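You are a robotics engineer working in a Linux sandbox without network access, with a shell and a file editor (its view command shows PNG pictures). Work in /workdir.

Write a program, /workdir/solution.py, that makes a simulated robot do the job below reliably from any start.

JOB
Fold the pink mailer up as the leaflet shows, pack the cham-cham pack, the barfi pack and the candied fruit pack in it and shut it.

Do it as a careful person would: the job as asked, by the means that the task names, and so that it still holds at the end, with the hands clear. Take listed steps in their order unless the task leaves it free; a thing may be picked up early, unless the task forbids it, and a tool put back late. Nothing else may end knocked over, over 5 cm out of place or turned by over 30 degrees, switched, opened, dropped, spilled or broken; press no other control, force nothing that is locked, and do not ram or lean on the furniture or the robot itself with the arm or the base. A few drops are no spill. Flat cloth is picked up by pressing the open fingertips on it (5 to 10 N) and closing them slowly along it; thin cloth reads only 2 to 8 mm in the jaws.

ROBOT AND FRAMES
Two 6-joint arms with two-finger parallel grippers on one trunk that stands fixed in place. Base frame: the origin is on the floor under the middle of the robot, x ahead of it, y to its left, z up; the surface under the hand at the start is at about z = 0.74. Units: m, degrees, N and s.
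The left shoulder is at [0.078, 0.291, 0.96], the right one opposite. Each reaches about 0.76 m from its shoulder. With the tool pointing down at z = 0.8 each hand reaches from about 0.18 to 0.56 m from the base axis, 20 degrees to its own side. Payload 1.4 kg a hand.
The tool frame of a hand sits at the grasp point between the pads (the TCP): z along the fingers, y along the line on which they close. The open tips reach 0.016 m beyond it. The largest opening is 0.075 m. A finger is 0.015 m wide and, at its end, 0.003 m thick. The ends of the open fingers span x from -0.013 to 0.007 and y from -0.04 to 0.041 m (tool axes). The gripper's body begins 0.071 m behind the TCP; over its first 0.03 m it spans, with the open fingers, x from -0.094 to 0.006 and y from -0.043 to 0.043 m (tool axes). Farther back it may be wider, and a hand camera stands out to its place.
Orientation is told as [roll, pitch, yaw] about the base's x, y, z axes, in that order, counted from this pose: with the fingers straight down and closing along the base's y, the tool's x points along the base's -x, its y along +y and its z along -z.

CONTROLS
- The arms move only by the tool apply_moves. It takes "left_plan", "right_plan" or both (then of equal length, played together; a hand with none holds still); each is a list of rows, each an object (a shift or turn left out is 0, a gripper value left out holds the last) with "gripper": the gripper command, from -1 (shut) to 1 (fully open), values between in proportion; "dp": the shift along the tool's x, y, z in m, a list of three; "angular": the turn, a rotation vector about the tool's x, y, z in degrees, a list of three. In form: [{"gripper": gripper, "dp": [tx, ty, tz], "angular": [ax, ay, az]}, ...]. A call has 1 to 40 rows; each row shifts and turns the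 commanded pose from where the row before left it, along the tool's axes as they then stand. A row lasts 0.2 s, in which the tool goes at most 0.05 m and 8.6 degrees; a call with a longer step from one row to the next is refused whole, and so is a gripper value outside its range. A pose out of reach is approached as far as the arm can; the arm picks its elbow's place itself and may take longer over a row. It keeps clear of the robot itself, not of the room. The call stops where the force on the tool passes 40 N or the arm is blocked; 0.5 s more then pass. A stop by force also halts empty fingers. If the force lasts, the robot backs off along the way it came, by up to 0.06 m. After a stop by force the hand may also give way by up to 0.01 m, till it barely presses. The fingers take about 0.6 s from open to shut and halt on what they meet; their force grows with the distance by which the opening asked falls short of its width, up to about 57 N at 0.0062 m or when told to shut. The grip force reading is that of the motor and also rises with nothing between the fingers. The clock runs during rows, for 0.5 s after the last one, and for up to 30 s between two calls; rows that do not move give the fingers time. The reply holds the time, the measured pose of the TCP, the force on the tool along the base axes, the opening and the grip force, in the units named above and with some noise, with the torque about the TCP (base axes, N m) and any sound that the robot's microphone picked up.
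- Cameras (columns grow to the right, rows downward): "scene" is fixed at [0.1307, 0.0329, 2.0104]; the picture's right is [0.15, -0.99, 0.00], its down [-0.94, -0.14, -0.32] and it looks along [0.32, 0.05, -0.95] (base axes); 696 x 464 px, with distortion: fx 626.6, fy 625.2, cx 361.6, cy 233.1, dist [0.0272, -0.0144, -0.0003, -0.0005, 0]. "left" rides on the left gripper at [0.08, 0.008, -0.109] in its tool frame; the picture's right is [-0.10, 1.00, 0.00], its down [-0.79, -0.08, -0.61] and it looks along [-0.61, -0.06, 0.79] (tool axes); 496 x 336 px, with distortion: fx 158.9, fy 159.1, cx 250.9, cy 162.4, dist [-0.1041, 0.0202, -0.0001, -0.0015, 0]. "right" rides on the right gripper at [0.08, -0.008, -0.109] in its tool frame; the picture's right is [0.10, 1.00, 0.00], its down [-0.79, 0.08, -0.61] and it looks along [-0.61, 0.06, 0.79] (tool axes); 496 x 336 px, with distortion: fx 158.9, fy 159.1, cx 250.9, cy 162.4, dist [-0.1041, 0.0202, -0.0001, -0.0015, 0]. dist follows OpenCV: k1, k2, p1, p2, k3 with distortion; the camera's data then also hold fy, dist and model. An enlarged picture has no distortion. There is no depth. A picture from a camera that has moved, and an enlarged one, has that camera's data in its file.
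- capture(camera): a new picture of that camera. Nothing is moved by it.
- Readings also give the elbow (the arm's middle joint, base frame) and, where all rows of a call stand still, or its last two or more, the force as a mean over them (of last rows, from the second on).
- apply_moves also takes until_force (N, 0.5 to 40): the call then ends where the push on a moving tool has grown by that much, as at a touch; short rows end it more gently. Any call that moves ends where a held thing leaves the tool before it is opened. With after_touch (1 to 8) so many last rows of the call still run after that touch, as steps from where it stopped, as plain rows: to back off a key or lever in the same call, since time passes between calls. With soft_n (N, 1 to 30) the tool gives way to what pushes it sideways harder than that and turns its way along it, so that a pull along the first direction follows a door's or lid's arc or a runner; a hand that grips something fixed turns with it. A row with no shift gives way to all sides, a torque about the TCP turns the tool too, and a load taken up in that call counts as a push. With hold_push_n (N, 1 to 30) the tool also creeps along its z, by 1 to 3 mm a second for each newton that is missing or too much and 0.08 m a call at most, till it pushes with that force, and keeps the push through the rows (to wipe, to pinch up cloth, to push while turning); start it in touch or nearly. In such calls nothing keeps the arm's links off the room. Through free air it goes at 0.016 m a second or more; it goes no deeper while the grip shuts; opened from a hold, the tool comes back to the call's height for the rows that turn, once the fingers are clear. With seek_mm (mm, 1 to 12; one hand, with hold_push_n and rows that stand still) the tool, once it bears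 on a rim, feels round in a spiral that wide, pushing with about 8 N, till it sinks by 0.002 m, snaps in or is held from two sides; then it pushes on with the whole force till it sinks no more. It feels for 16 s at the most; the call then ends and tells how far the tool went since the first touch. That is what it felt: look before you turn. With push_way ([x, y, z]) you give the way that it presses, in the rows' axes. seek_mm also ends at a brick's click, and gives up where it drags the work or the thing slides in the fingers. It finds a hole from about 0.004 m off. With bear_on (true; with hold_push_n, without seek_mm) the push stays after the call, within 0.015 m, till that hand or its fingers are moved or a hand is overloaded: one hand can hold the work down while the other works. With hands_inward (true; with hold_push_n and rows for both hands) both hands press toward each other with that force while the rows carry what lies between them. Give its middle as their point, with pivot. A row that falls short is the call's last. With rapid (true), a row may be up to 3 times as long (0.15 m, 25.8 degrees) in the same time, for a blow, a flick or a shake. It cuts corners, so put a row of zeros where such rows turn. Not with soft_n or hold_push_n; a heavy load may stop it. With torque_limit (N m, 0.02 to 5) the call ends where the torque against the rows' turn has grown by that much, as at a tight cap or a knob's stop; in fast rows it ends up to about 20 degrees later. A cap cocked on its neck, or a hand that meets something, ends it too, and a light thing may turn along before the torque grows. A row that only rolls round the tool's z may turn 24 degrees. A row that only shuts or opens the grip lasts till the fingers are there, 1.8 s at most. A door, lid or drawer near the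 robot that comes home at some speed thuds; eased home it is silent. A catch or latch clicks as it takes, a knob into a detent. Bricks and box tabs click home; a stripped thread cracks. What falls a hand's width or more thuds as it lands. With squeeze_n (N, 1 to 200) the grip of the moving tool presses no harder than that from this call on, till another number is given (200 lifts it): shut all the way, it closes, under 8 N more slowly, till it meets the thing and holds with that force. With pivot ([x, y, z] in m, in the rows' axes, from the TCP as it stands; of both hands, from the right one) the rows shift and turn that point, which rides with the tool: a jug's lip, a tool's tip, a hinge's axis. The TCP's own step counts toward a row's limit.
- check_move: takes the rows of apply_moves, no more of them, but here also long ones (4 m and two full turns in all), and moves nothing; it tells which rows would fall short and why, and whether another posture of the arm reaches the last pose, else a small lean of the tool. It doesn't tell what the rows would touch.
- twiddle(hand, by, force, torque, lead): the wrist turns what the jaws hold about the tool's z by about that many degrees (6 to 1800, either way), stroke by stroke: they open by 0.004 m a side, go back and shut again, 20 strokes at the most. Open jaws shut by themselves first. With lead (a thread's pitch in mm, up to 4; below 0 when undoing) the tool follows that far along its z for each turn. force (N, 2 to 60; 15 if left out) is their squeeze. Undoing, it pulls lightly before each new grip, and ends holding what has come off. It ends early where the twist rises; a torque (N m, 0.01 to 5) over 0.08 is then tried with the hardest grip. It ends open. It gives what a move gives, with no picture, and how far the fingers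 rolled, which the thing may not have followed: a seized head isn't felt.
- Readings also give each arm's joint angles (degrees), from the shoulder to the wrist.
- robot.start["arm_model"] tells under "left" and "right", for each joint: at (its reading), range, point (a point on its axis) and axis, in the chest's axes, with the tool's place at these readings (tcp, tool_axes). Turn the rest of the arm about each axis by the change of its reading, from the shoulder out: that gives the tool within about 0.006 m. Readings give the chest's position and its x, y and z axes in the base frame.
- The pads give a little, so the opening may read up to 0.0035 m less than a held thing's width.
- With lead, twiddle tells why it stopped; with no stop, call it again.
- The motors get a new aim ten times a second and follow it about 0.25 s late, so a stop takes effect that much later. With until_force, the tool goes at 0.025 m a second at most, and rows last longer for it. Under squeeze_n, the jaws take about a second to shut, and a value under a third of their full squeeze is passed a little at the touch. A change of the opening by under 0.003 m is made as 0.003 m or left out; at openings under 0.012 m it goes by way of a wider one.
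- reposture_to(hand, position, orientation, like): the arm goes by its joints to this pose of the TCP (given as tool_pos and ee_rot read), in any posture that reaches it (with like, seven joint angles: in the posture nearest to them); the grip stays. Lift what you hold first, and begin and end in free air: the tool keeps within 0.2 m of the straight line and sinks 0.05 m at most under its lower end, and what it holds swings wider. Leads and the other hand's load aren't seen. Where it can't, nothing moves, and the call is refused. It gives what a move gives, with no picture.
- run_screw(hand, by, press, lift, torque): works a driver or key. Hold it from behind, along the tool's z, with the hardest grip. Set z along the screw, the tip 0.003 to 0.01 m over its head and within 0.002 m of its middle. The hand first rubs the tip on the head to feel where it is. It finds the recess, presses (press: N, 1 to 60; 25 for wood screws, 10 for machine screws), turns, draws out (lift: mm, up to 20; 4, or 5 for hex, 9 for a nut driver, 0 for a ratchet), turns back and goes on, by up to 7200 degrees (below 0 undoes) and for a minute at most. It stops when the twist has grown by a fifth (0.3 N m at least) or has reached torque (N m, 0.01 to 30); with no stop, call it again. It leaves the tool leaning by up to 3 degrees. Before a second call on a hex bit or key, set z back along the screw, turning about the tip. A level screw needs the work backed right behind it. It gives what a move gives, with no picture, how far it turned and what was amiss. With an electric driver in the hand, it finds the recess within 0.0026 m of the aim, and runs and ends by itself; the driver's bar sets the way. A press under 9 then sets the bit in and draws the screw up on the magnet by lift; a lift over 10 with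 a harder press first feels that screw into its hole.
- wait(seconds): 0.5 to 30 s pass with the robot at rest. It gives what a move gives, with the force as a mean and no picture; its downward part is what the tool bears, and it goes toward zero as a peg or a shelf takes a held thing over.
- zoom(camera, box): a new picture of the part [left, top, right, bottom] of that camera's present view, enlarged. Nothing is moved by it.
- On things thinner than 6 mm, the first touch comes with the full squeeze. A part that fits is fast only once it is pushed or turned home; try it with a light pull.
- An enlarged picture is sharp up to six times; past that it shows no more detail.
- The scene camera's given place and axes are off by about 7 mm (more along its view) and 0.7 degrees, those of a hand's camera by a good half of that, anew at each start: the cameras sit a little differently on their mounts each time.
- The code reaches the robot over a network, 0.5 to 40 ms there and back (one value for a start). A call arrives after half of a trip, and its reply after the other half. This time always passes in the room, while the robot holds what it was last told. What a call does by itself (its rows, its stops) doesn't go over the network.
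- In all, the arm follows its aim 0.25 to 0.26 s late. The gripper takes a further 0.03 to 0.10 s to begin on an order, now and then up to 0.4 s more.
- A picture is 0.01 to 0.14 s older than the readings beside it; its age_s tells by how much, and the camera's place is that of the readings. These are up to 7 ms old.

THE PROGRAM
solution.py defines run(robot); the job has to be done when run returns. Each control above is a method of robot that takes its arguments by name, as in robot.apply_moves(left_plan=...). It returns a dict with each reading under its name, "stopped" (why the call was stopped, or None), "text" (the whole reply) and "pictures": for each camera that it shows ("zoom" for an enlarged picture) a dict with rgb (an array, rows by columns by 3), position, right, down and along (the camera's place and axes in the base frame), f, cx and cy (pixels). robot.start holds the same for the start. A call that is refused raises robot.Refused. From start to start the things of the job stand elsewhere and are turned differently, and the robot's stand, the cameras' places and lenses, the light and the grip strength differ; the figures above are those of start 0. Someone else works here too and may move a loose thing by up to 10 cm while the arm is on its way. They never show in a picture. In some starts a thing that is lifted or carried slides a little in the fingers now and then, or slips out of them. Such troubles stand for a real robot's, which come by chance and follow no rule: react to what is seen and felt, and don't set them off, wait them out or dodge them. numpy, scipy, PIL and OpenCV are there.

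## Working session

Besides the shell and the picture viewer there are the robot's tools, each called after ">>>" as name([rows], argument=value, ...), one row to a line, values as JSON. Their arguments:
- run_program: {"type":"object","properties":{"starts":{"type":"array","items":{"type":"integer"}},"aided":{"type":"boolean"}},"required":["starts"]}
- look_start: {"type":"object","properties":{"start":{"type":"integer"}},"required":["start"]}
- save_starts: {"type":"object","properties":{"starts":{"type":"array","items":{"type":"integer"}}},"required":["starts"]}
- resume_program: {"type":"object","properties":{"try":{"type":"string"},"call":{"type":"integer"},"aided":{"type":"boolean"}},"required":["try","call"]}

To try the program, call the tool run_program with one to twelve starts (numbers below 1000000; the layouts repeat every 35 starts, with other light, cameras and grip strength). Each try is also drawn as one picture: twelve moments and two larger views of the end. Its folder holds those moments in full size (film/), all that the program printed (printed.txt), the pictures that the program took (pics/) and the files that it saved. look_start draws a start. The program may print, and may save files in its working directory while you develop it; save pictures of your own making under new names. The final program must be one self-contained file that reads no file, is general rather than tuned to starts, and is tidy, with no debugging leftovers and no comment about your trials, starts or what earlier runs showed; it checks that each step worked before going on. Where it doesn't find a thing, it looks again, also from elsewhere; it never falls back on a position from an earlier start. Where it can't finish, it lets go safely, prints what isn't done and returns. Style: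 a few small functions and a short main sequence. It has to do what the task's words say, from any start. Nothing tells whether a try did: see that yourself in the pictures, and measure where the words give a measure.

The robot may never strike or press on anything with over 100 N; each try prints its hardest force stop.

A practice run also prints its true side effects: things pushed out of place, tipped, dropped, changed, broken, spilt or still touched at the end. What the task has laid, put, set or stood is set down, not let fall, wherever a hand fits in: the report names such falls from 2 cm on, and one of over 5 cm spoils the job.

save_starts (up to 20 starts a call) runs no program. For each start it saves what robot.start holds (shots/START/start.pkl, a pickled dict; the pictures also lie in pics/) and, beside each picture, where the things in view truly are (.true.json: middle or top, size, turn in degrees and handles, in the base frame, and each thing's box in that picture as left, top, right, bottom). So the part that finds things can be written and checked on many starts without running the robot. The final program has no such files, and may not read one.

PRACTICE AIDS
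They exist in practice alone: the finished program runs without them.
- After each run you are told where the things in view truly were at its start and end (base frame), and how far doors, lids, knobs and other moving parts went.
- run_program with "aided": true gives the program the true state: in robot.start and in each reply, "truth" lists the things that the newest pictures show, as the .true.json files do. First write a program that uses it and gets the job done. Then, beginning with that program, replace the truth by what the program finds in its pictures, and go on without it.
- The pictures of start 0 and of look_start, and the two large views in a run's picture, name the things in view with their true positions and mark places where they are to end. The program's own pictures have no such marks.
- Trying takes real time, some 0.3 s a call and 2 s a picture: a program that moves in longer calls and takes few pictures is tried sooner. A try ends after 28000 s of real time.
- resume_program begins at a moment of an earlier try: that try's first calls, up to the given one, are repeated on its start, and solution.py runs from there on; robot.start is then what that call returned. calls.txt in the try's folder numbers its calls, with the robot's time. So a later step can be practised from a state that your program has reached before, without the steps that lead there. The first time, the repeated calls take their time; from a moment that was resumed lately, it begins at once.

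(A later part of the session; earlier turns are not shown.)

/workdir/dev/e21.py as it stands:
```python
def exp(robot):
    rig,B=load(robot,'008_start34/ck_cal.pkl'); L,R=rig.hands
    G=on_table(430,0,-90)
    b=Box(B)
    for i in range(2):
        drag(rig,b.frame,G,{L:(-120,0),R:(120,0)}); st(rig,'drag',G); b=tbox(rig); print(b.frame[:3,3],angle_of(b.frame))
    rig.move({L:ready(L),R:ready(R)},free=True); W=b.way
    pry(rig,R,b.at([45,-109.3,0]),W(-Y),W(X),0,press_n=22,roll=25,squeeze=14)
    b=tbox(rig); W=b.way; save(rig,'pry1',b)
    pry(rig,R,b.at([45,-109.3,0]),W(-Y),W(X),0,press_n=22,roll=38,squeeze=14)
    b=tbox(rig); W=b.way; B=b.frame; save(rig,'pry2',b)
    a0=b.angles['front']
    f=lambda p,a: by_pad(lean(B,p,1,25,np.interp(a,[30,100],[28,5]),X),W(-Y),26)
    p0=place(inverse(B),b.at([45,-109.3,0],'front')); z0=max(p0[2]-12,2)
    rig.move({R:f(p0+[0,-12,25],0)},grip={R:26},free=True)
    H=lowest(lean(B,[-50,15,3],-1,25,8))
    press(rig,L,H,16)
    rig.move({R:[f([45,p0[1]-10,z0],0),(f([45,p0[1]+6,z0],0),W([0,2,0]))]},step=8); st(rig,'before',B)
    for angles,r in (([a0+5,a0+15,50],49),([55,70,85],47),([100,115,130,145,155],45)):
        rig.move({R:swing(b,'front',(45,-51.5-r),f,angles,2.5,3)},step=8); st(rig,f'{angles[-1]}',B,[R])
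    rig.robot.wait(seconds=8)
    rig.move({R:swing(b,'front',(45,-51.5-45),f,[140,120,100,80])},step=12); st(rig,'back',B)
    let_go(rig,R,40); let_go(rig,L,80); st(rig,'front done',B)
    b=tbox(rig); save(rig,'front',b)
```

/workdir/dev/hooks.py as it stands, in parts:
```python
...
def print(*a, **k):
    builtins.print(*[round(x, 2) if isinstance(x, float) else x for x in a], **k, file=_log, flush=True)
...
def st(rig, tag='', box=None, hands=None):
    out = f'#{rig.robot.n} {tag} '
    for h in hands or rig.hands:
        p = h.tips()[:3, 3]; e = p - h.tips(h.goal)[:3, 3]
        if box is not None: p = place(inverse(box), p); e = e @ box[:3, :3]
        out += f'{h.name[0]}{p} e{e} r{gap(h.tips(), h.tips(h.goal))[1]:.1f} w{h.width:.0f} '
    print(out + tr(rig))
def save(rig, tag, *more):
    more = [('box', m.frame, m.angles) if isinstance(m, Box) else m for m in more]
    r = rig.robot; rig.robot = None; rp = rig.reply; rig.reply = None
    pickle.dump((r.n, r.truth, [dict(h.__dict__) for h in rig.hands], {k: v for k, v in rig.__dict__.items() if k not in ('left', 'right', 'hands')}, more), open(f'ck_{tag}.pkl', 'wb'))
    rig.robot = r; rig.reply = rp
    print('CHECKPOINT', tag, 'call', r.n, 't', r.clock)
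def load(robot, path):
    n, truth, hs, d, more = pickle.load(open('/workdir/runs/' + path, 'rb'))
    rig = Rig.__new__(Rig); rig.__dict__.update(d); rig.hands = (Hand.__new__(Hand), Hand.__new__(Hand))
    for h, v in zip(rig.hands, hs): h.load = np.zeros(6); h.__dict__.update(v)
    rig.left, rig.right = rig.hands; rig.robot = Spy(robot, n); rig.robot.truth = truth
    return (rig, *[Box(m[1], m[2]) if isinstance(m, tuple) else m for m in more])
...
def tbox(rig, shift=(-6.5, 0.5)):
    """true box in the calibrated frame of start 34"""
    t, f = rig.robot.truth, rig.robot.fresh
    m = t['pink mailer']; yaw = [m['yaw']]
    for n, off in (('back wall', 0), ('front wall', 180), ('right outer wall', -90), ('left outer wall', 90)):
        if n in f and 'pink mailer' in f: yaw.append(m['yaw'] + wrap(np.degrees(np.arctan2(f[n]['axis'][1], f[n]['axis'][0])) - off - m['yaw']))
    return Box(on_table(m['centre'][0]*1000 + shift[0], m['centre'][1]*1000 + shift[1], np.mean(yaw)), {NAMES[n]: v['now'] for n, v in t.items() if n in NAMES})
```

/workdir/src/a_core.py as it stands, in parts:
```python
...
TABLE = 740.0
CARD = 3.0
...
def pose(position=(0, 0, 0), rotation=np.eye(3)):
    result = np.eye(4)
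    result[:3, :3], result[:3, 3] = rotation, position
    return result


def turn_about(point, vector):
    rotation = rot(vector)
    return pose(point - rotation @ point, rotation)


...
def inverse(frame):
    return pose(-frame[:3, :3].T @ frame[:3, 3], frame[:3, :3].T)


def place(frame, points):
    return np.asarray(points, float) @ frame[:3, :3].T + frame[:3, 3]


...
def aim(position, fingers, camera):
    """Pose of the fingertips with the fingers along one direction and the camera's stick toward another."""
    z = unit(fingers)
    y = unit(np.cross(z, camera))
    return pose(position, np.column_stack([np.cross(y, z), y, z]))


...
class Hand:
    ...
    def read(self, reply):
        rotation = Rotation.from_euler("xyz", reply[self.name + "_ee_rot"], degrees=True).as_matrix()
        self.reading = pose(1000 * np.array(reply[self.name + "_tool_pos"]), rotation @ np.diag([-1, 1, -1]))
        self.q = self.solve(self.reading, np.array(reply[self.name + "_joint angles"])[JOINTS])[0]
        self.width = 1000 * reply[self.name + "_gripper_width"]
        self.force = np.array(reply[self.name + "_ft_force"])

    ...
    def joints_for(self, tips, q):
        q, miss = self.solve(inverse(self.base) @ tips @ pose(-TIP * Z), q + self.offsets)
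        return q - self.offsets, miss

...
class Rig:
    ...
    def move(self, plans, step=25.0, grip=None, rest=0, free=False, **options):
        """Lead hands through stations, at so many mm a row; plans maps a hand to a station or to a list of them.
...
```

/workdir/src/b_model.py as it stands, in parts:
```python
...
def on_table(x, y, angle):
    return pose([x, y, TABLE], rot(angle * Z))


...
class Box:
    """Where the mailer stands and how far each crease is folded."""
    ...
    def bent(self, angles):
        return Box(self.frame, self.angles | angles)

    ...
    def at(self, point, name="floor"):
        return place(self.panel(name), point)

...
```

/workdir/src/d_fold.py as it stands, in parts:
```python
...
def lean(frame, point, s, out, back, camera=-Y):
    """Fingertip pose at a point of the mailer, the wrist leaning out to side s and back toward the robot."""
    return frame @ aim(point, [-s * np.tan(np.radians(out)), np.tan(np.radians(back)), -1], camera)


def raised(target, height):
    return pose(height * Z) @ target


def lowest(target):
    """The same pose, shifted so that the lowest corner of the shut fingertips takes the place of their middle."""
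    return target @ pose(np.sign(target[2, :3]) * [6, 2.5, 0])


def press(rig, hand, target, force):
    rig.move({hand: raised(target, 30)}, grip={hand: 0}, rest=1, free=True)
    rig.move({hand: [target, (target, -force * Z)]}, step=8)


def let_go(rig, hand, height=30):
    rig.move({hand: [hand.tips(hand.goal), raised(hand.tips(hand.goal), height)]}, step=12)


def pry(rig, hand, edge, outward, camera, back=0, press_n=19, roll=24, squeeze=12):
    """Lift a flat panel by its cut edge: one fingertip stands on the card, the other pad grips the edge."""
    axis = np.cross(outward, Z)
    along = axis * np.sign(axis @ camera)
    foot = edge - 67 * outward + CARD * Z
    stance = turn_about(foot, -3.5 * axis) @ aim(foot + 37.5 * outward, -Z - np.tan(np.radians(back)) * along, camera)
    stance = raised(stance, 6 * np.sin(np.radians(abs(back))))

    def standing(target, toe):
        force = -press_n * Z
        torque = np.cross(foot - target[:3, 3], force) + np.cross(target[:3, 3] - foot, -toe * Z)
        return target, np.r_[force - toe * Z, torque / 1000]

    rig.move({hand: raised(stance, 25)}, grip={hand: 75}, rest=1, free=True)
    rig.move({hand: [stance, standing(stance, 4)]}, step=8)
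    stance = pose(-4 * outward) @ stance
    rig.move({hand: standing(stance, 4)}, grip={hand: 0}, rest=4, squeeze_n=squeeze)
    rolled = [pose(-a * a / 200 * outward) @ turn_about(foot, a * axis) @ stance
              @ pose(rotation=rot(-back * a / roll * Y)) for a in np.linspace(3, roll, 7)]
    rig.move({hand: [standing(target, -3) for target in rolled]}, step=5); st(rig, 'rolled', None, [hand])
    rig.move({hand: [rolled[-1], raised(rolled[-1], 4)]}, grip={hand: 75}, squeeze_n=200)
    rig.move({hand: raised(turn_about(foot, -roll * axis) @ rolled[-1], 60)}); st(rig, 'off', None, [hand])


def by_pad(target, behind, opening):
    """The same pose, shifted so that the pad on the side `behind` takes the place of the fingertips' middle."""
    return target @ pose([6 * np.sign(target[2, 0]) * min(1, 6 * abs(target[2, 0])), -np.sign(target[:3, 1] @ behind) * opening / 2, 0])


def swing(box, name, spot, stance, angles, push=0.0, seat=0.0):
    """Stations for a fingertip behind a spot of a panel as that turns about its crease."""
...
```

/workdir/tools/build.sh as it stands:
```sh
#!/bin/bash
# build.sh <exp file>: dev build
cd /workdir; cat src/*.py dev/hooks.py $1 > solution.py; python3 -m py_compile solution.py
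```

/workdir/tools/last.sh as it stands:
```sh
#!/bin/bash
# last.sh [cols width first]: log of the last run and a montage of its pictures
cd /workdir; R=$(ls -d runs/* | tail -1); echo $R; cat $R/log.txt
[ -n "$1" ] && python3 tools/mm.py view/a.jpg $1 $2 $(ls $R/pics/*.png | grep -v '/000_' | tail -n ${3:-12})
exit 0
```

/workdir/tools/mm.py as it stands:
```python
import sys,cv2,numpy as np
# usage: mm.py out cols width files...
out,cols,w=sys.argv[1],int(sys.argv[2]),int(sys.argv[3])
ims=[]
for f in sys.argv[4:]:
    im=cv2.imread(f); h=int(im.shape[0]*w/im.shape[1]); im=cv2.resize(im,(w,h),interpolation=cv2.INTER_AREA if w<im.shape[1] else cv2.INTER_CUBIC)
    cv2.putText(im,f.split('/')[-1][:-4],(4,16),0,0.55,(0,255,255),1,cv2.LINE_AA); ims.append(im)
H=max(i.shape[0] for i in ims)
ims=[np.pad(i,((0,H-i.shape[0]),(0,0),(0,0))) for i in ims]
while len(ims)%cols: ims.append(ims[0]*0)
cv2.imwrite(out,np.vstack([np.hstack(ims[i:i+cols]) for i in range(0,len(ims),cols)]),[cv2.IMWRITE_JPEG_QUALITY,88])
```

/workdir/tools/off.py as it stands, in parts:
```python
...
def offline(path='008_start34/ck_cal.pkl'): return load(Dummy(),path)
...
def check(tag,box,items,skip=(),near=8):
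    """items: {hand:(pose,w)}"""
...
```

```bash
cd /workdir && tools/last.sh
```

```text
runs/032_start34
#33 drag l[-117.4    8.7   36.2] e[0.3 2.8 1.9] r0.6 w0 r[114.2   7.5  36.7] e[-3.5  1.5  2.4] r0.5 w0 [434 -2 742 y-91 t0] 
[427.5  -1.5 740. ] -91.11
#37 drag l[-116.6    5.4   35.6] e[ 1.2 -0.5  1.3] r0.4 w0 r[116.1   5.5  35.1] e[-1.6 -0.5  0.8] r0.4 w0 [434 -2 742 y-91 t0] 
[427.5  -1.5 740. ] -91.11
#42 rolled r[354.3 -44.1 752.4] e[-1.9  1.1 -2.7] r1.2 w47 [432 -2 742 y-91 t0] F7
#44 off r[354.3 -44.7 802.3] e[0.5 0.4 0.2] r0.3 w75 [433 -1 742 y-91 t0] F7
CHECKPOINT pry1 call 44 t 63.2
Traceback (most recent call last):
  File "solution.py", line 675, in run
    try: exp(robot)
         ~~~^^^^^^^
  File "solution.py", line 712, in exp
    pry(rig,R,b.at([45,-109.3,0]),W(-Y),W(X),0,press_n=22,roll=38,squeeze=14)
    ~~~^^^^^^^^^^^^^^^^^^^^^^^^^^^^^^^^^^^^^^^^^^^^^^^^^^^^^^^^^^^^^^^^^^^^^^
  File "solution.py", line 587, in pry
    rig.move({hand: [standing(target, -3) for target in rolled]}, step=5); st(rig, 'rolled', None, [hand])
    ~~~~~~~~^^^^^^^^^^^^^^^^^^^^^^^^^^^^^^^^^^^^^^^^^^^^^^^^^^^^^^^^^^^^^
  File "solution.py", line 219, in move
    done = self.play(self.in_short_rows({h: h.commands(p + p[-1:] * rest) for h, p in paths.items()}), **options)
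                                            ~~~~~~~~~~^^^^^^^^^^^^^^^^^^^
  File "solution.py", line 160, in commands
    raise Failed(f"the {self.name} hand cannot reach {target[:3, 3].round()}")
<run_path>.Failed: the right hand cannot reach [361. -44. 760.]

real 50.31 cpu 0.67
```

```bash
cd /workdir && cat > /tmp/t2.py <<'E'
exec(open('/workdir/tools/off.py').read())
rig,B=offline(); L,R=rig.hands
print(R.range.T)
for x0 in (380,430,470):
  b=Box(on_table(x0,0,-90)); B=b.frame; W=b.way
  for u in(45,0,-45):
   for cam in (1,-1):
    for out in(0,15):
      best=None
      for a in range(20,60,2):
        T=lean(B,[u,-75,15],1,out,-a,cam*X)
        q,m=min((R.joints_for(T,s) for s in(R.zero,np.array([0,30,100,0,90,0.]))),key=lambda r:r[1])
        if m<1: best=(a,q.round())
      print(x0,u,cam,out,best)
E
python3 /tmp/t2.py
```

```text
[[-148.  -88.    2.  -88.    2. -118.]
 [ 173.  118.  175.   88.  178.  118.]]
380 45 1 0 (38, array([ 41.,  71.,  52.,  87.,  67., -60.]))
380 45 1 15 (44, array([ 36.,  71.,  56.,  85.,  57., -64.]))
380 45 -1 0 (44, array([ 30.,  66.,  68.,  85.,  70., 109.]))
380 45 -1 15 (50, array([ 26.,  68.,  70.,  85.,  61., 105.]))
380 0 1 0 (32, array([ 46.,  73.,  44.,  86.,  68., -53.]))
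380 0 1 15 (42, array([ 40.,  75.,  43.,  87.,  55., -58.]))
380 0 -1 0 (42, array([ 36.,  69.,  60.,  87.,  67., 114.]))
380 0 -1 15 (50, array([ 32.,  72.,  60.,  88.,  58., 110.]))
380 -45 1 0 (24, array([ 51.,  76.,  35.,  84.,  72., -45.]))
380 -45 1 15 (36, array([ 45.,  76.,  38.,  83.,  56., -50.]))
380 -45 -1 0 None
380 -45 -1 15 None
430 45 1 0 (28, array([ 39.,  72.,  46.,  84.,  73., -59.]))
430 45 1 15 (36, array([ 33.,  73.,  46.,  85.,  61., -63.]))
430 45 -1 0 (36, array([ 28.,  68.,  58.,  86.,  74., 110.]))
430 45 -1 15 (44, array([ 24.,  72.,  57.,  88.,  64., 105.]))
430 0 1 0 (22, array([ 44.,  75.,  37.,  84.,  75., -52.]))
430 0 1 15 (32, array([ 38.,  75.,  39.,  83.,  61., -57.]))
430 0 -1 0 None
430 0 -1 15 (42, array([ 29.,  74.,  51.,  88.,  61., 111.]))
430 -45 1 0 None
430 -45 1 15 (28, array([ 43.,  82.,  22.,  87.,  62., -51.]))
430 -45 -1 0 None
430 -45 -1 15 None
470 45 1 0 (22, array([ 37.,  77.,  33.,  87.,  77., -59.]))
470 45 1 15 (30, array([ 32.,  77.,  35.,  87.,  64., -63.]))
470 45 -1 0 (30, array([ 27.,  71.,  48.,  87.,  77., 110.]))
470 45 -1 15 (36, array([ 23.,  72.,  52.,  85.,  66., 106.]))
470 0 1 0 None
470 0 1 15 (26, array([ 36.,  81.,  23.,  88.,  64., -58.]))
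470 0 -1 0 None
470 0 -1 15 (34, array([ 28.,  74.,  46.,  85.,  64., 111.]))
470 -45 1 0 None
470 -45 1 15 (20, array([ 41.,  86.,  12.,  86.,  66., -51.]))
470 -45 -1 0 None
470 -45 -1 15 None
```

```bash
cd /workdir && python3 - <<'E'
p='src/d_fold.py'; s=open(p).read()
old=s[s.index('def pry('):s.index('def by_pad')]
new='''def pry(rig, hand, edge, outward, camera, back=0, press_n=19, roll=24, squeeze=12, shove=4):
    """Lift a flat panel by its cut edge: one fingertip stands on the card, the other pad grips the edge."""
    axis = np.cross(outward, Z)
    along = axis * np.sign(axis @ camera)
    foot = edge - 67 * outward + (TABLE + CARD - edge[2]) * Z
    stance = turn_about(foot, -3.5 * axis) @ aim(foot + 37.5 * outward, -Z - np.tan(np.radians(back)) * along, camera)
    stance = raised(stance, 6 * np.sin(np.radians(abs(back))))

    def standing(target, toe, shove=0):
        force = -press_n * Z
        torque = np.cross(foot - target[:3, 3], force) + np.cross(target[:3, 3] - foot, -toe * Z)
        return target, np.r_[force - toe * Z - shove * outward, torque / 1000]

    rig.move({hand: raised(stance, 25)}, grip={hand: 75}, rest=1, free=True)
    rig.move({hand: [stance, standing(stance, 4)]}, step=8)
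    stance = pose(-4 * outward) @ stance
    rig.move({hand: standing(stance, 4)}, grip={hand: 0}, rest=4, squeeze_n=squeeze); st(rig, 'squeezed', None, [hand])
    rolled = [pose(-a * a / 300 * outward) @ turn_about(foot, a * axis) @ stance for a in np.linspace(3, roll, 7)]
    rig.move({hand: [standing(stance, 4, shove)] + [standing(target, -3, shove) for target in rolled]}, step=5); st(rig, 'rolled', None, [hand])
    rig.move({hand: [rolled[-1], raised(rolled[-1], 4)]}, grip={hand: 75}, squeeze_n=200)
    rig.move({hand: raised(turn_about(foot, -roll * axis) @ rolled[-1], 60)}); st(rig, 'off', None, [hand])


'''
s=s.replace(old,new); open(p,'w').write(s)
p='dev/e21.py'; s=open(p).read()
s=s.replace("range(2)","range(1)").replace("W(X),0,press_n=22,roll=25,squeeze=14)","W(X),12,press_n=22,roll=27,squeeze=14,shove=6)").replace("W(X),0,press_n=22,roll=38,squeeze=14)","W(X),15,press_n=22,roll=35,squeeze=14,shove=5)")
open(p,'w').write(s)
E
tools/build.sh dev/e21.py
```

```text
(no output)
```

>>> resume_program(try="008_start34", call=29, aided=true)

```text
start 34: the program ran to its end; ended at 101 s after 28 calls; force stops 0; side effects: none; picture: runs/033_start34/film.png
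truly, at the start (base frame, m): pink mailer middle [0.412, -0.018, 0.741], turned -97.0 degrees; cham-cham pack middle [0.368, -0.308, 0.752], turned -166.0 degrees; pink mailer inside top [0.416, -0.018, 0.743], turned -97.0 degrees; barfi pack middle [0.47, 0.261, 0.75], turned 16.0 degrees; candied fruit pack middle [0.538, -0.327, 0.75], turned 36.0 degrees; pink mailer left front ear middle [0.347, 0.099, 0.741], turned to -0.0 degrees (shut 90.0, open 0.0); pink mailer front wall middle [0.333, -0.007, 0.741], turned to 0.0 degrees (shut 90.0, open 0.0); pink mailer left outer wall middle [0.427, 0.099, 0.741], turned to -0.0 degrees (shut 90.0, open 0.0); pink mailer left wall top middle [0.431, 0.131, 0.741], turned to -0.0 degrees (shut 90.0, open 0.0); pink mailer left inner wall middle [0.435, 0.162, 0.741], turned to -0.0 degrees (shut 90.0, open 0.0); pink mailer right front ear middle [0.321, -0.114, 0.741], turned to -0.0 degrees (shut 90.0, open 0.0); pink mailer left back ear middle [0.504, 0.079, 0.741], turned to 0.0 degrees (shut 90.0, open 0.0); pink mailer right inner wall middle [0.39, -0.197, 0.741], turned to -0.0 degrees (shut 90.0, open 0.0); pink mailer right wall top middle [0.394, -0.166, 0.741], turned to -0.0 degrees (shut 90.0, open 0.0); pink mailer right outer wall middle [0.398, -0.134, 0.741], turned to -0.0 degrees (shut 90.0, open 0.0); pink mailer back wall middle [0.492, -0.028, 0.741], turned to -0.0 degrees (shut 90.0, open 0.0)
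truly, at the end (base frame, m): pink mailer middle [0.453, -0.004, 0.742], turned -81.0 degrees; cham-cham pack middle [0.368, -0.308, 0.752], turned -166.0 degrees; pink mailer inside top [0.457, -0.004, 0.743], turned -81.0 degrees; barfi pack middle [0.47, 0.261, 0.75], turned 16.0 degrees; candied fruit pack middle [0.538, -0.327, 0.75], turned 36.0 degrees; pink mailer front wall middle [0.376, -0.016, 0.752], turned to 22.0 degrees (shut 90.0, open 0.0); pink mailer left outer wall middle [0.435, 0.112, 0.742], turned to 0.0 degrees (shut 90.0, open 0.0); pink mailer right front ear middle [0.394, -0.122, 0.752], turned to 0.0 degrees (shut 90.0, open 0.0); pink mailer left back ear middle [0.515, 0.114, 0.742], turned to 0.1 degrees (shut 90.0, open 0.0); pink mailer back wall middle [0.533, 0.008, 0.742], turned to 0.0 degrees (shut 90.0, open 0.0); pink mailer left front ear middle [0.361, 0.09, 0.752], turned to 0.0 degrees (shut 90.0, open 0.0); pink mailer left wall top middle [0.43, 0.144, 0.742], turned to 0.0 degrees (shut 90.0, open 0.0); pink mailer right outer wall middle [0.472, -0.12, 0.742], turned to 0.1 degrees (shut 90.0, open 0.0); pink mailer left inner wall middle [0.425, 0.175, 0.742], turned to -0.0 degrees (shut 90.0, open 0.0); pink mailer right wall top middle [0.477, -0.152, 0.742], turned to 0.1 degrees (shut 90.0, open 0.0); pink mailer left lid wing middle [0.596, 0.117, 0.742], turned to 0.0 degrees (shut 90.0, open 0.0)
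truly, parts that move: pink mailer left front ear turns from 90 (shut) to 0 (open) degrees: -0 at the start, -0 to -0 on the way, 0 at the end; pink mailer front wall turns from 90 (shut) to 0 (open) degrees: 0 at the start, 0 to 48.5 on the way, 22 at the end; pink mailer left outer wall turns from 90 (shut) to 0 (open) degrees: -0 at the start, -0 to 0.1 on the way, 0 at the end; pink mailer left wall top turns from 90 (shut) to 0 (open) degrees: -0 at the start, -0 to -0 on the way, 0 at the end; pink mailer left inner wall turns from 90 (shut) to 0 (open) degrees: -0 at the start, -0 to -0 on the way, -0 at the end; pink mailer right front ear turns from 90 (shut) to 0 (open) degrees: -0 at the start, -0 to -0 on the way, 0 at the end; pink mailer left back ear turns from 90 (shut) to 0 (open) degrees: 0 at the start, 0 to 0.1 on the way, 0.1 at the end; pink mailer right inner wall turns from 90 (shut) to 0 (open) degrees: -0 at the start, -0 to -0 on the way, -0 at the end
```

```bash
cd /workdir && tools/last.sh
```

```text
runs/033_start34
#33 drag l[-116.8    7.9   36.2] e[0.9 2.  1.9] r0.6 w0 r[113.9   7.1  36.7] e[-3.8  1.1  2.4] r0.5 w0 [434 -2 742 y-91 t0] 
[427.5  -1.5 740. ] -91.11
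#37 squeezed r[339.5 -48.3 738.6] e[-11.4  -3.2  -3.4] r3.0 w65 [432 -2 741 y-92 t0] 
#38 rolled r[354.1 -46.9 756.5] e[-2.4 -1.8 -0.8] r0.8 w62 [432 -2 741 y-92 t0] F30
#40 off r[353.7 -44.5 803.9] e[0.6 0.6 0.8] r0.2 w75 [432 -2 742 y-91 t0] F9
CHECKPOINT pry1 call 40 t 56.8
#43 squeezed r[337.2 -48.3 738.1] e[-11.4  -3.9  -4.2] r3.2 w64 [430 -2 742 y-92 t0] F9
#44 rolled r[350.9 -46.1 759.6] e[-7.4 -1.5 -2. ] r1.9 w54 [430 -2 741 y-92 t0] F46
#46 off r[353.  -43.  807.1] e[1.1 1.5 2.5] r0.3 w75 [436 -2 742 y-91 t0] F18
CHECKPOINT pry2 call 46 t 70.9
#50 before l[-47.9  17.4   1.8] e[ 0.1 -3.5 -2.9] r0.9 w0 r[ 38.6 -88.2  15.8] e[-0.9  2.3  1.6] r1.0 w26 [436 -2 741 y-91 t0] F18
#51 50 r[ 41.4 -73.4  41.7] e[ 1.9 -0.5 -3.3] r0.4 w26 [438 -3 741 y-90 t0] F44
#52 85 r[ 45.7 -57.9  46.9] e[  6.1 -13.2  -6. ] r3.0 w26 [448 -5 741 y-84 t0] F48
#53 155 r[42.2  1.9 21.3] e[ 2.6  0.5 -4.2] r0.6 w26 [454 -4 741 y-81 t0] F22
#55 back l[-47.3  23.6   1.9] e[ 0.8  2.7 -2.8] r0.6 w0 r[ 38.7 -47.5  51.6] e[-0.9  1.1  1. ] r0.1 w26 [453 -4 741 y-81 t0] F22
#57 front done l[-46.8  22.   86.1] e[1.3 1.1 1.3] r0.5 w0 r[ 37.7 -46.8  91.9] e[-1.9  1.8  1.3] r0.6 w26 [453 -4 742 y-81 t0] F22
CHECKPOINT front call 57 t 100.8
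real 86.63 cpu 0.75
```

```bash
cd /workdir && cat > /tmp/t2.py <<'E'
exec(open('/workdir/tools/off.py').read())
rig,B=offline(); L,R=rig.hands
b=Box(on_table(430,0,-90)); B=b.frame; W=b.way
for up,lp,H in((20,35,lean(B,[-30,20,3],-1,35,0)),(15,38,lean(B,[-25,22,3],-1,38,-10)),(15,38,lean(B,[-25,22,3],-1,38,0,-X))):
  f=lambda p,a: by_pad(lean(B,p,1,lp,np.interp(a,[30,100],[28,12]),X),W(-Y),26)
  for a in (15,50,90,120,155):
    check(a,b.bent({'front':a}),{R:(swing(b,'front',(up,-51.5-46),f,[a])[0][0],26),L:(lowest(H),0)})
E
python3 /tmp/t2.py
```

```text
15: r[49, 27, 138, -27, 88, -51] trunk x190 front:finger4 l[21, 57, 80, 28, 57, 23] hands carriage/camera 57
50: r[45, 23, 132, -15, 82, -52] front:finger1 l[21, 57, 80, 28, 57, 23] hands carriage/camera 65
90: r[38, 27, 119, 1, 72, -54] front:finger3 l[21, 57, 80, 28, 57, 23] hands tip/carriage 63
120: r[35, 32, 112, 6, 69, -56] l[21, 57, 80, 28, 57, 23] hands finger/body 49
155: r[34, 37, 108, 5, 68, -58] l[21, 57, 80, 28, 57, 23] hands finger/body 40
15: r[49, 28, 139, -31, 85, -52] trunk x190 front:finger3 l[21, 65, 67, 41, 51, 17] hands carriage/camera 69
50: r[45, 24, 133, -19, 79, -53] front:finger1 l[21, 65, 67, 41, 51, 17] hands carriage/camera 74
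90: r[38, 27, 120, -2, 69, -54] front:finger3 l[21, 65, 67, 41, 51, 17] hands tip/finger 64
120: r[35, 32, 113, 3, 66, -56] l[21, 65, 67, 41, 51, 17] hands tip/finger 49
155: r[33, 37, 109, 2, 65, -57] l[21, 65, 67, 41, 51, 17] hands tip/tip 38
15: r[49, 28, 139, -31, 85, -52] trunk x190 front:finger3 l[28, 49, 92, 19, 57, -59] hands carriage/body 62
50: r[45, 24, 133, -19, 79, -53] front:finger1 l[28, 49, 92, 19, 57, -59] hands carriage/body 40
90: r[38, 27, 120, -2, 69, -54] front:finger3 l[28, 49, 92, 19, 57, -59] hands carriage/body 14
120: r[35, 32, 113, 3, 66, -56] l[28, 49, 92, 19, 57, -59] hands finger/body 3
155: r[33, 37, 109, 2, 65, -57] l[28, 49, 92, 19, 57, -59] hands finger/carriage 1
```

```bash
cd /workdir && cat > dev/e22.py <<'E'
def exp(robot):
    rig,b=load(robot,'033_start34/ck_pry2.pkl'); L,R=rig.hands
    W=b.way; B=b.frame; a0=b.angles['front']; U=18
    f=lambda p,a: by_pad(lean(B,p,1,33,np.interp(a,[30,100],[27,10]),X),W(-Y),26)
    p0=place(inverse(B),b.at([U,-109.3,0],'front')); z0=max(p0[2]-12,2)
    H=lowest(lean(B,[-30,16,3],-1,32,0))
    rig.move({R:f(p0+[0,-12,25],0),L:raised(H,60)},grip={R:26,L:0},free=True)
    press(rig,L,H,16)
    rig.move({R:[f([U,p0[1]-10,z0],0),(f([U,p0[1]+6,z0],0),W([0,2,0]))]},step=8); st(rig,'before',B)
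    def both(path): return {R:path,L:[(H,-16*Z-F*[1,1,0]) for T,F in path]}
    for angles,r in (([a0+5,a0+15,50],47),([55,70,85],45),([100,115,130,145,157],44)):
        rig.move(both(swing(b,'front',(U,-51.5-r),f,angles,3,2)),step=8); st(rig,f'{angles[-1]}',B)
    rig.robot.wait(seconds=8)
    rig.move(both(swing(b,'front',(U,-51.5-44),f,[140,120,100,80])),step=12); st(rig,'back',B)
    let_go(rig,R,40); let_go(rig,L,80); st(rig,'front done',B)
    b=tbox(rig); save(rig,'front',b)
E
tools/build.sh dev/e22.py
```

```text
(no output)
```

>>> resume_program(try="033_start34", call=46, aided=true)

```text
start 34: the program ran to its end; ended at 101 s after 11 calls; force stops 0; side effects: none; picture: runs/034_start34/film.png
truly, at the start (base frame, m): pink mailer middle [0.412, -0.018, 0.741], turned -97.0 degrees; cham-cham pack middle [0.368, -0.308, 0.752], turned -166.0 degrees; pink mailer inside top [0.416, -0.018, 0.743], turned -97.0 degrees; barfi pack middle [0.47, 0.261, 0.75], turned 16.0 degrees; candied fruit pack middle [0.538, -0.327, 0.75], turned 36.0 degrees; pink mailer left front ear middle [0.347, 0.099, 0.741], turned to -0.0 degrees (shut 90.0, open 0.0); pink mailer front wall middle [0.333, -0.007, 0.741], turned to 0.0 degrees (shut 90.0, open 0.0); pink mailer left outer wall middle [0.427, 0.099, 0.741], turned to -0.0 degrees (shut 90.0, open 0.0); pink mailer left wall top middle [0.431, 0.131, 0.741], turned to -0.0 degrees (shut 90.0, open 0.0); pink mailer left inner wall middle [0.435, 0.162, 0.741], turned to -0.0 degrees (shut 90.0, open 0.0); pink mailer right front ear middle [0.321, -0.114, 0.741], turned to -0.0 degrees (shut 90.0, open 0.0); pink mailer left back ear middle [0.504, 0.079, 0.741], turned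 to 0.0 degrees (shut 90.0, open 0.0); pink mailer right inner wall middle [0.39, -0.197, 0.741], turned to -0.0 degrees (shut 90.0, open 0.0); pink mailer right wall top middle [0.394, -0.166, 0.741], turned to -0.0 degrees (shut 90.0, open 0.0); pink mailer right outer wall middle [0.398, -0.134, 0.741], turned to -0.0 degrees (shut 90.0, open 0.0); pink mailer back wall middle [0.492, -0.028, 0.741], turned to -0.0 degrees (shut 90.0, open 0.0)
truly, at the end (base frame, m): pink mailer middle [0.437, -0.002, 0.742], turned -91.0 degrees; cham-cham pack middle [0.368, -0.308, 0.752], turned -166.0 degrees; pink mailer inside top [0.441, -0.002, 0.743], turned -91.0 degrees; barfi pack middle [0.47, 0.261, 0.75], turned 16.0 degrees; candied fruit pack middle [0.538, -0.327, 0.75], turned 36.0 degrees; pink mailer front wall middle [0.366, -0.001, 0.763], turned to 47.9 degrees (shut 90.0, open 0.0); pink mailer back wall middle [0.518, -0.003, 0.742], turned to 0.0 degrees (shut 90.0, open 0.0); pink mailer right front ear middle [0.366, -0.109, 0.762], turned to 0.0 degrees (shut 90.0, open 0.0); pink mailer left outer wall middle [0.438, 0.115, 0.742], turned to 0.1 degrees (shut 90.0, open 0.0); pink mailer left front ear middle [0.368, 0.106, 0.762], turned to 0.0 degrees (shut 90.0, open 0.0); pink mailer left back ear middle [0.517, 0.104, 0.742], turned to 0.1 degrees (shut 90.0, open 0.0); pink mailer left wall top middle [0.439, 0.148, 0.742], turned to 0.0 degrees (shut 90.0, open 0.0); pink mailer right outer wall middle [0.436, -0.12, 0.742], turned to 0.0 degrees (shut 90.0, open 0.0); pink mailer left inner wall middle [0.439, 0.179, 0.742], turned to -0.0 degrees (shut 90.0, open 0.0); pink mailer right wall top middle [0.436, -0.152, 0.742], turned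 to 0.1 degrees (shut 90.0, open 0.0); pink mailer lid middle [0.597, -0.004, 0.742], turned to -0.0 degrees (shut 90.0, open 0.0)
truly, parts that move: pink mailer left front ear turns from 90 (shut) to 0 (open) degrees: -0 at the start, -0 to -0 on the way, 0 at the end; pink mailer front wall turns from 90 (shut) to 0 (open) degrees: 0 at the start, 0 to 85.7 on the way, 47.9 at the end; pink mailer left outer wall turns from 90 (shut) to 0 (open) degrees: -0 at the start, -0 to 0.1 on the way, 0.1 at the end; pink mailer left wall top turns from 90 (shut) to 0 (open) degrees: -0 at the start, -0 to -0 on the way, 0 at the end; pink mailer left inner wall turns from 90 (shut) to 0 (open) degrees: -0 at the start, -0 to -0 on the way, -0 at the end; pink mailer right front ear turns from 90 (shut) to 0 (open) degrees: -0 at the start, -0 to -0 on the way, 0 at the end; pink mailer left back ear turns from 90 (shut) to 0 (open) degrees: 0 at the start, 0 to 0.1 on the way, 0.1 at the end; pink mailer right inner wall turns from 90 (shut) to 0 (open) degrees: -0 at the start, -0 to -0 on the way, -0 at the end
```

```bash
cd /workdir && tools/last.sh
```

```text
runs/034_start34
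#50 before l[-28.9  14.2   1.4] e[-1.1 -1.8 -2.9] r0.7 w0 r[ 13.2 -88.8  17.2] e[0.4 1.8 2.5] r1.0 w26 [436 -2 741 y-91 t0] F17
#51 50 l[-29.1  12.    1.3] e[-1.2 -4.  -3. ] r1.0 w0 r[ 12.7 -71.8  42.3] e[-0.2  0.2 -2. ] r0.5 w26 [436 -2 741 y-91 t0] F48
#52 85 l[-29.3  11.6   0.8] e[-1.4 -4.4 -3.5] r1.2 w0 r[ 12.5 -47.4  52.1] e[-0.4 -2.3 -0.3] r0.4 w26 [436 -2 741 y-91 t0] F77
#53 157 l[-29.   13.8   1.5] e[-1.1 -2.2 -2.9] r0.5 w0 r[ 16.7 -37.9  10. ] e[  3.8 -38.6 -15.5] r7.9 w26 [436 -2 741 y-91 t0] F86
#55 back l[-29.5  15.2   1.5] e[-1.6 -0.8 -2.8] r0.6 w0 r[ 17.9 -56.7  45.5] e[ 5.  -7.8 -5.4] r2.3 w26 [437 -2 741 y-91 t0] F67
#57 front done l[-25.3  16.   86.2] e[ 2.6 -0.   1.9] r0.6 w0 r[ 10.4 -48.2  94.8] e[-2.5  0.7  3.8] r0.7 w26 [437 -2 742 y-91 t0] F48
CHECKPOINT front call 57 t 101.0
real 47.23 cpu 0.51
```

```bash
cd /workdir && cat runs/028_start34/log.txt | cut -c1-200; ls runs/034_start34 runs/034_start34/film; cat runs/034_start34/calls.txt | tail -12 | cut -c1-200
```

```text
#72 grip r[ 76.5 161.8   8. ] e[ 0.5 -0.2 -1. ] r0.3 w2 [354 -4 742 y-89 t0] lw97 rw90
#73 slid r[ 73.1 161.7   8.3] e[-2.9 -0.3 -0.7] r0.3 w2 [396 5 742 y-89 t0] lw97 rw90
#75 hold l[-57.7 -32.1   2.3] e[-3.8 -7.5 -4.1] r1.7 w0 r[ 73.4 162.    8.3] e[-2.6 -0.  -0.7] r0.3 w2 [396 5 741 y-89 t0] rw90
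#76 15 20 r[ 73.3 155.6  40.8] e[-2.7  1.3 -0.8] r0.4 w2 [396 5 742 y-89 t0] B14 L6 rw90
#77 30 35 r[ 73.7 141.1  65.7] e[-2.3  0.6 -1.1] r0.6 w2 [396 4 742 y-90 t1] B27 F1 L7 rw90
#78 45 30 r[ 78.1 133.   76. ] e[ 2.1 -1.2  0.7] r1.3 w2 [393 2 746 y-92 t5] B30 F5 lo1 L-6 rw90
#79 60 30 r[ 85.4 121.7  82.5] e[ 9.4 -0.5 -2. ] r3.1 w2 [388 0 748 y-94 t8] B31 F8 lo2 L-8 rw90
#80 80 30 r[ 92.6 108.2  87.8] e[16.6  4.9 -3.5] r5.2 w2 [384 -2 749 y-97 t8] B34 F8 lo2 L-12 rw90
#81 100 30 r[98.5 93.8 90.8] e[22.5 10.7 -0.5] r7.3 w2 [378 -4 749 y-100 t6] B41 F6 lfe2 lo3 L-15 rw88
#82 120 30 r[103.5  80.5  88.3] e[27.5 16.3  3.9] r9.0 w2 [373 -6 747 y-104 t4] B49 F1 lfe3 lo4 L-15 rw85
#83 135 30 r[107.   74.5  83.7] e[31.  22.3  8.5] r10.7 w2 [371 -6 744 y-105 t2] B50 F1 lfe1 lo2 L-15 rw87
#84 150 30 r[108.7  71.2  78.6] e[32.7 28.2 15.4] r12.1 w3 [370 -6 741 y-105 t0] B50 F1 lfe1 lo1 L-13 rw88
#86 held l[-53.  -42.1   2.8] e[  1.  -17.6  -3.7] r3.8 w0 r[108.7  71.2  78.6] e[32.7 28.2 15.4] r12.1 w3 [370 -6 741 y-105 t0] B50 F1 lfe1 lo1 L-13 rw88
#87 back l[-54.4 -37.8   5.8] e[ -0.4 -13.2  -0.6] r2.8 w0 r[ 91.5 102.4  90.3] e[15.5  9.2 -1.9] r5.1 w2 [382 -2 749 y-98 t4] B45 F3 lfe3 lo3 L-15 rw87
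#89 off l[-56.2 -38.    3. ] e[ -2.2 -13.4  -3.5] r2.9 w0 r[ 73.6  62.3 151.9] e[-2.4  2.   2.5] r0.5 w45 [382 1 741 y-97 t0] B20 F1 lfe1 L-2 rw88
#91 off l[-229.8  -58.2  168.1] e[ 0.2  1.8 -1.9] r0.4 w0 r[228.9 -58.7 170.2] e[-1.1  1.3  0.2] r0.3 w45 [384 -1 741 y-97 t0] lfe1
CHECKPOINT back call 92 t 169.8
real 64.14 cpu 0.9
runs/034_start34:
calls.txt
ck_front.pkl
film
film.png
log.txt
printed.txt
solution.py

runs/034_start34/film:
00_30s.png
01_37s.png
02_45s.png
03_50s.png
04_55s.png
05_61s.png
06_74s.png
07_80s.png
08_85s.png
09_94s.png
10_101s.png
11_101s.png
46 70.9 s apply_moves
47 73.7 s apply_moves
48 74.9 s apply_moves
49 77.6 s apply_moves
50 79.5 s apply_moves
51 81.3 s apply_moves
52 82.9 s apply_moves
53 85.4 s apply_moves
54 94.0 s wait
55 96.1 s apply_moves
56 97.6 s apply_moves
57 101.0 s apply_moves
```

View /workdir/runs/034_start34/film.png

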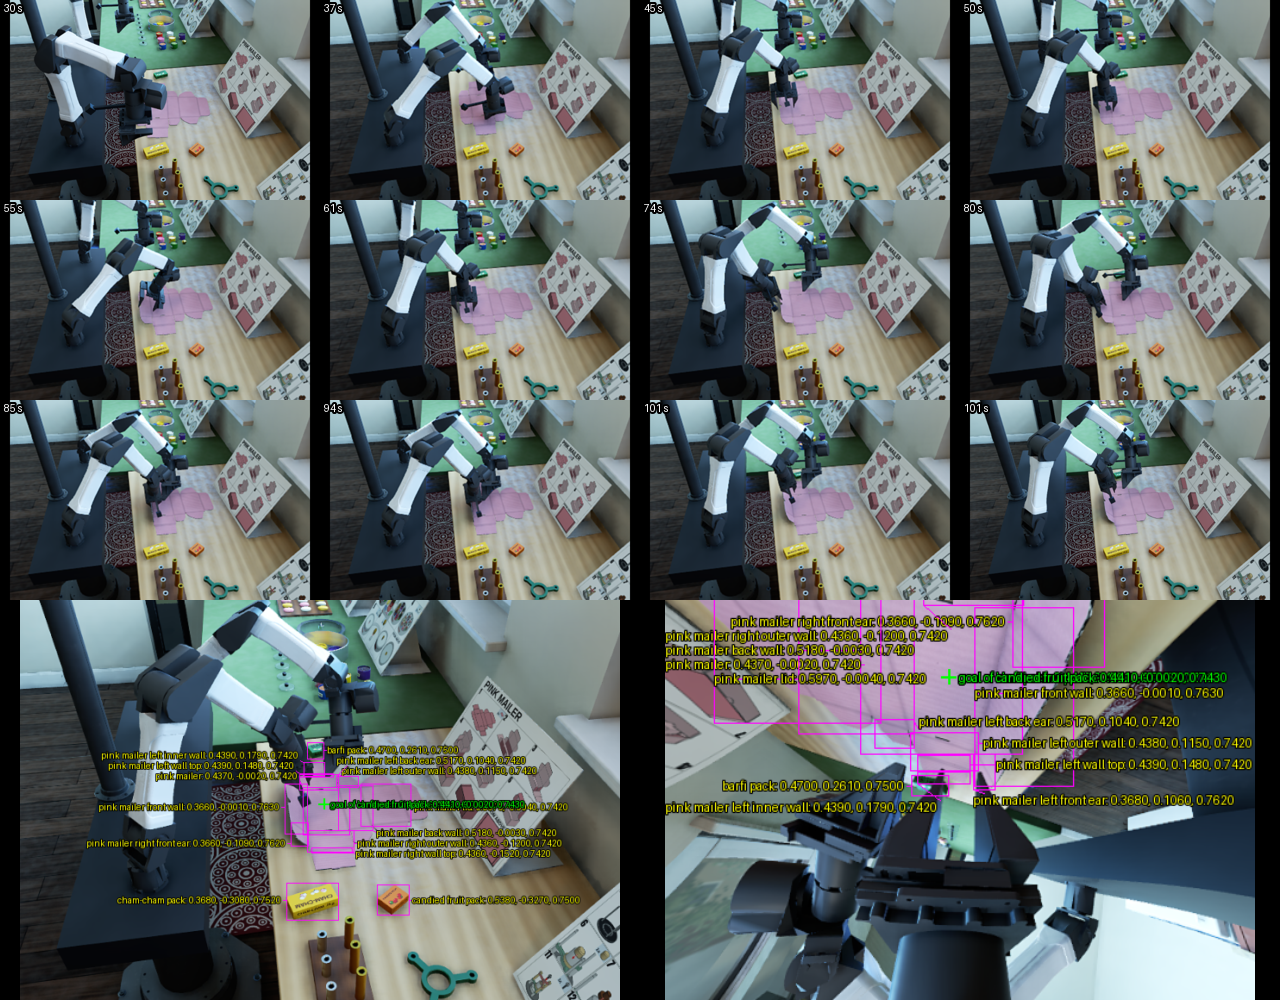

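```bash
cd /workdir && python3 - <<'E'
p='dev/e22.py'; s=open(p).read()
s=s.replace("([55,70,85],45),([100,115,130,145,157],44)):","([55,70,85],47),([97],47),([109],47),([121],47),([133],47),([145],47),([157],47)):").replace("f,angles,3,2)),step=8)","f,angles,3.5,2)),step=6)")
open(p,'w').write(s)
E
tools/build.sh dev/e22.py
```

```text
(no output)
```

>>> resume_program(try="033_start34", call=46, aided=true)

```text
start 34: the program ran to its end; ended at 105 s after 16 calls; force stops 0; side effects: none; picture: runs/035_start34/film.png
truly, at the start (base frame, m): pink mailer middle [0.412, -0.018, 0.741], turned -97.0 degrees; cham-cham pack middle [0.368, -0.308, 0.752], turned -166.0 degrees; pink mailer inside top [0.416, -0.018, 0.743], turned -97.0 degrees; barfi pack middle [0.47, 0.261, 0.75], turned 16.0 degrees; candied fruit pack middle [0.538, -0.327, 0.75], turned 36.0 degrees; pink mailer left front ear middle [0.347, 0.099, 0.741], turned to -0.0 degrees (shut 90.0, open 0.0); pink mailer front wall middle [0.333, -0.007, 0.741], turned to 0.0 degrees (shut 90.0, open 0.0); pink mailer left outer wall middle [0.427, 0.099, 0.741], turned to -0.0 degrees (shut 90.0, open 0.0); pink mailer left wall top middle [0.431, 0.131, 0.741], turned to -0.0 degrees (shut 90.0, open 0.0); pink mailer left inner wall middle [0.435, 0.162, 0.741], turned to -0.0 degrees (shut 90.0, open 0.0); pink mailer right front ear middle [0.321, -0.114, 0.741], turned to -0.0 degrees (shut 90.0, open 0.0); pink mailer left back ear middle [0.504, 0.079, 0.741], turned to 0.0 degrees (shut 90.0, open 0.0); pink mailer right inner wall middle [0.39, -0.197, 0.741], turned to -0.0 degrees (shut 90.0, open 0.0); pink mailer right wall top middle [0.394, -0.166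, 0.741], turned to -0.0 degrees (shut 90.0, open 0.0); pink mailer right outer wall middle [0.398, -0.134, 0.741], turned to -0.0 degrees (shut 90.0, open 0.0); pink mailer back wall middle [0.492, -0.028, 0.741], turned to -0.0 degrees (shut 90.0, open 0.0)
truly, at the end (base frame, m): pink mailer middle [0.436, -0.002, 0.742], turned -91.0 degrees; cham-cham pack middle [0.368, -0.308, 0.752], turned -166.0 degrees; pink mailer inside top [0.44, -0.002, 0.743], turned -91.0 degrees; barfi pack middle [0.47, 0.261, 0.75], turned 16.0 degrees; candied fruit pack middle [0.538, -0.327, 0.75], turned 36.0 degrees; pink mailer front wall middle [0.381, -0.001, 0.77], turned to 83.8 degrees (shut 90.0, open 0.0); pink mailer right front ear middle [0.378, -0.108, 0.769], turned to -0.9 degrees (shut 90.0, open 0.0); pink mailer back wall middle [0.516, -0.004, 0.742], turned to 0.0 degrees (shut 90.0, open 0.0); pink mailer left front ear middle [0.383, 0.107, 0.769], turned to -0.9 degrees (shut 90.0, open 0.0); pink mailer left outer wall middle [0.438, 0.115, 0.742], turned to 0.0 degrees (shut 90.0, open 0.0); pink mailer left back ear middle [0.517, 0.103, 0.742], turned to 0.1 degrees (shut 90.0, open 0.0); pink mailer right outer wall middle [0.433, -0.119, 0.742], turned to 0.0 degrees (shut 90.0, open 0.0); pink mailer left wall top middle [0.439, 0.148, 0.742], turned to 0.0 degrees (shut 90.0, open 0.0); pink mailer right wall top middle [0.432, -0.152, 0.742], turned to 0.1 degrees (shut 90.0, open 0.0); pink mailer lid middle [0.595, -0.006, 0.742], turned to -0.0 degrees (shut 90.0, open 0.0); pink mailer left inner wall middle [0.44, 0.179, 0.742], turned to -0.0 degrees (shut 90.0, open 0.0)
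truly, parts that move: pink mailer left front ear turns from 90 (shut) to 0 (open) degrees: -0 at the start, -14.2 to -0 on the way, -0.9 at the end; pink mailer front wall turns from 90 (shut) to 0 (open) degrees: 0 at the start, 0 to 141.6 on the way, 83.8 at the end; pink mailer left outer wall turns from 90 (shut) to 0 (open) degrees: -0 at the start, -0 to 0.1 on the way, 0 at the end; pink mailer left wall top turns from 90 (shut) to 0 (open) degrees: -0 at the start, -0 to -0 on the way, 0 at the end; pink mailer left inner wall turns from 90 (shut) to 0 (open) degrees: -0 at the start, -0 to -0 on the way, -0 at the end; pink mailer right front ear turns from 90 (shut) to 0 (open) degrees: -0 at the start, -14.2 to -0 on the way, -0.9 at the end; pink mailer left back ear turns from 90 (shut) to 0 (open) degrees: 0 at the start, 0 to 0.1 on the way, 0.1 at the end; pink mailer right inner wall turns from 90 (shut) to 0 (open) degrees: -0 at the start, -0 to -0 on the way, -0 at the end
```

```bash
cd /workdir && tools/last.sh
```

```text
runs/035_start34
#50 before l[-29.1  14.    1.4] e[-1.2 -2.  -2.9] r0.7 w0 r[ 12.4 -89.   17. ] e[-0.4  1.6  2.3] r0.4 w26 [436 -2 741 y-91 t0] F17
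#51 50 l[-29.2  11.7   1.3] e[-1.3 -4.3 -3. ] r1.0 w0 r[ 11.6 -69.2  45.6] e[-1.3  2.8  1.3] r1.0 w26 [436 -2 741 y-91 t0] F52
#52 85 l[-29.1  11.5   1.2] e[-1.2 -4.5 -3.1] r1.0 w0 r[ 11.7 -46.7  53.9] e[-1.2 -1.5 -0.4] r0.3 w26 [436 -2 741 y-91 t0] F78
#53 97 l[-29.1  11.6   1.2] e[-1.2 -4.4 -3.1] r1.0 w0 r[ 11.7 -37.9  54.3] e[-1.2 -2.9  0.4] r0.4 w26 [436 -2 741 y-91 t0] F89
#54 109 l[-29.   11.8   1.2] e[-1.1 -4.2 -3.1] r1.1 w0 r[ 11.9 -26.3  52.8] e[-1.1 -1.   0.9] r0.4 w26 [436 -2 741 y-91 t0] F104
#55 121 l[-29.1  11.8   1.1] e[-1.2 -4.2 -3.2] r1.1 w0 r[ 11.7 -17.3  49.8] e[-1.2 -1.   1.8] r0.4 w26 [436 -2 741 y-91 t0] F117
#56 133 l[-29.1  12.    1.2] e[-1.2 -4.  -3.1] r1.1 w0 r[11.9 -8.6 43.7] e[-1.  -0.3  1.4] r0.4 w26 [436 -2 741 y-91 t0] F131
#57 145 l[-29.1  12.8   1.2] e[-1.2 -3.2 -3.1] r1.0 w0 r[11.5 -5.4 39.9] e[-1.4 -3.8  4.8] r1.3 w26 [436 -2 741 y-91 t0] F137 lfe-3 rfe-3
#58 157 l[-29.1  13.4   1.3] e[-1.2 -2.6 -3. ] r1.0 w0 r[11.  -3.9 36.9] e[-1.9 -7.3 10.2] r2.2 w26 [436 -2 741 y-91 t0] F140 lfe-10 rfe-10
#60 back l[-29.2  14.    1.4] e[-1.3 -2.  -2.9] r0.7 w0 r[ 12.4 -47.4  52.3] e[-0.5  1.4  1.3] r0.4 w26 [436 -2 741 y-91 t0] F84 lfe-1 rfe-1
#62 front done l[-24.7  16.2  86.2] e[3.2 0.2 1.9] r0.6 w0 r[ 10.8 -46.5  92.4] e[-2.1  2.3  1.4] r0.0 w26 [436 -2 742 y-91 t0] F84 lfe-1 rfe-1
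CHECKPOINT front call 62 t 104.8
real 48.22 cpu 0.84
```

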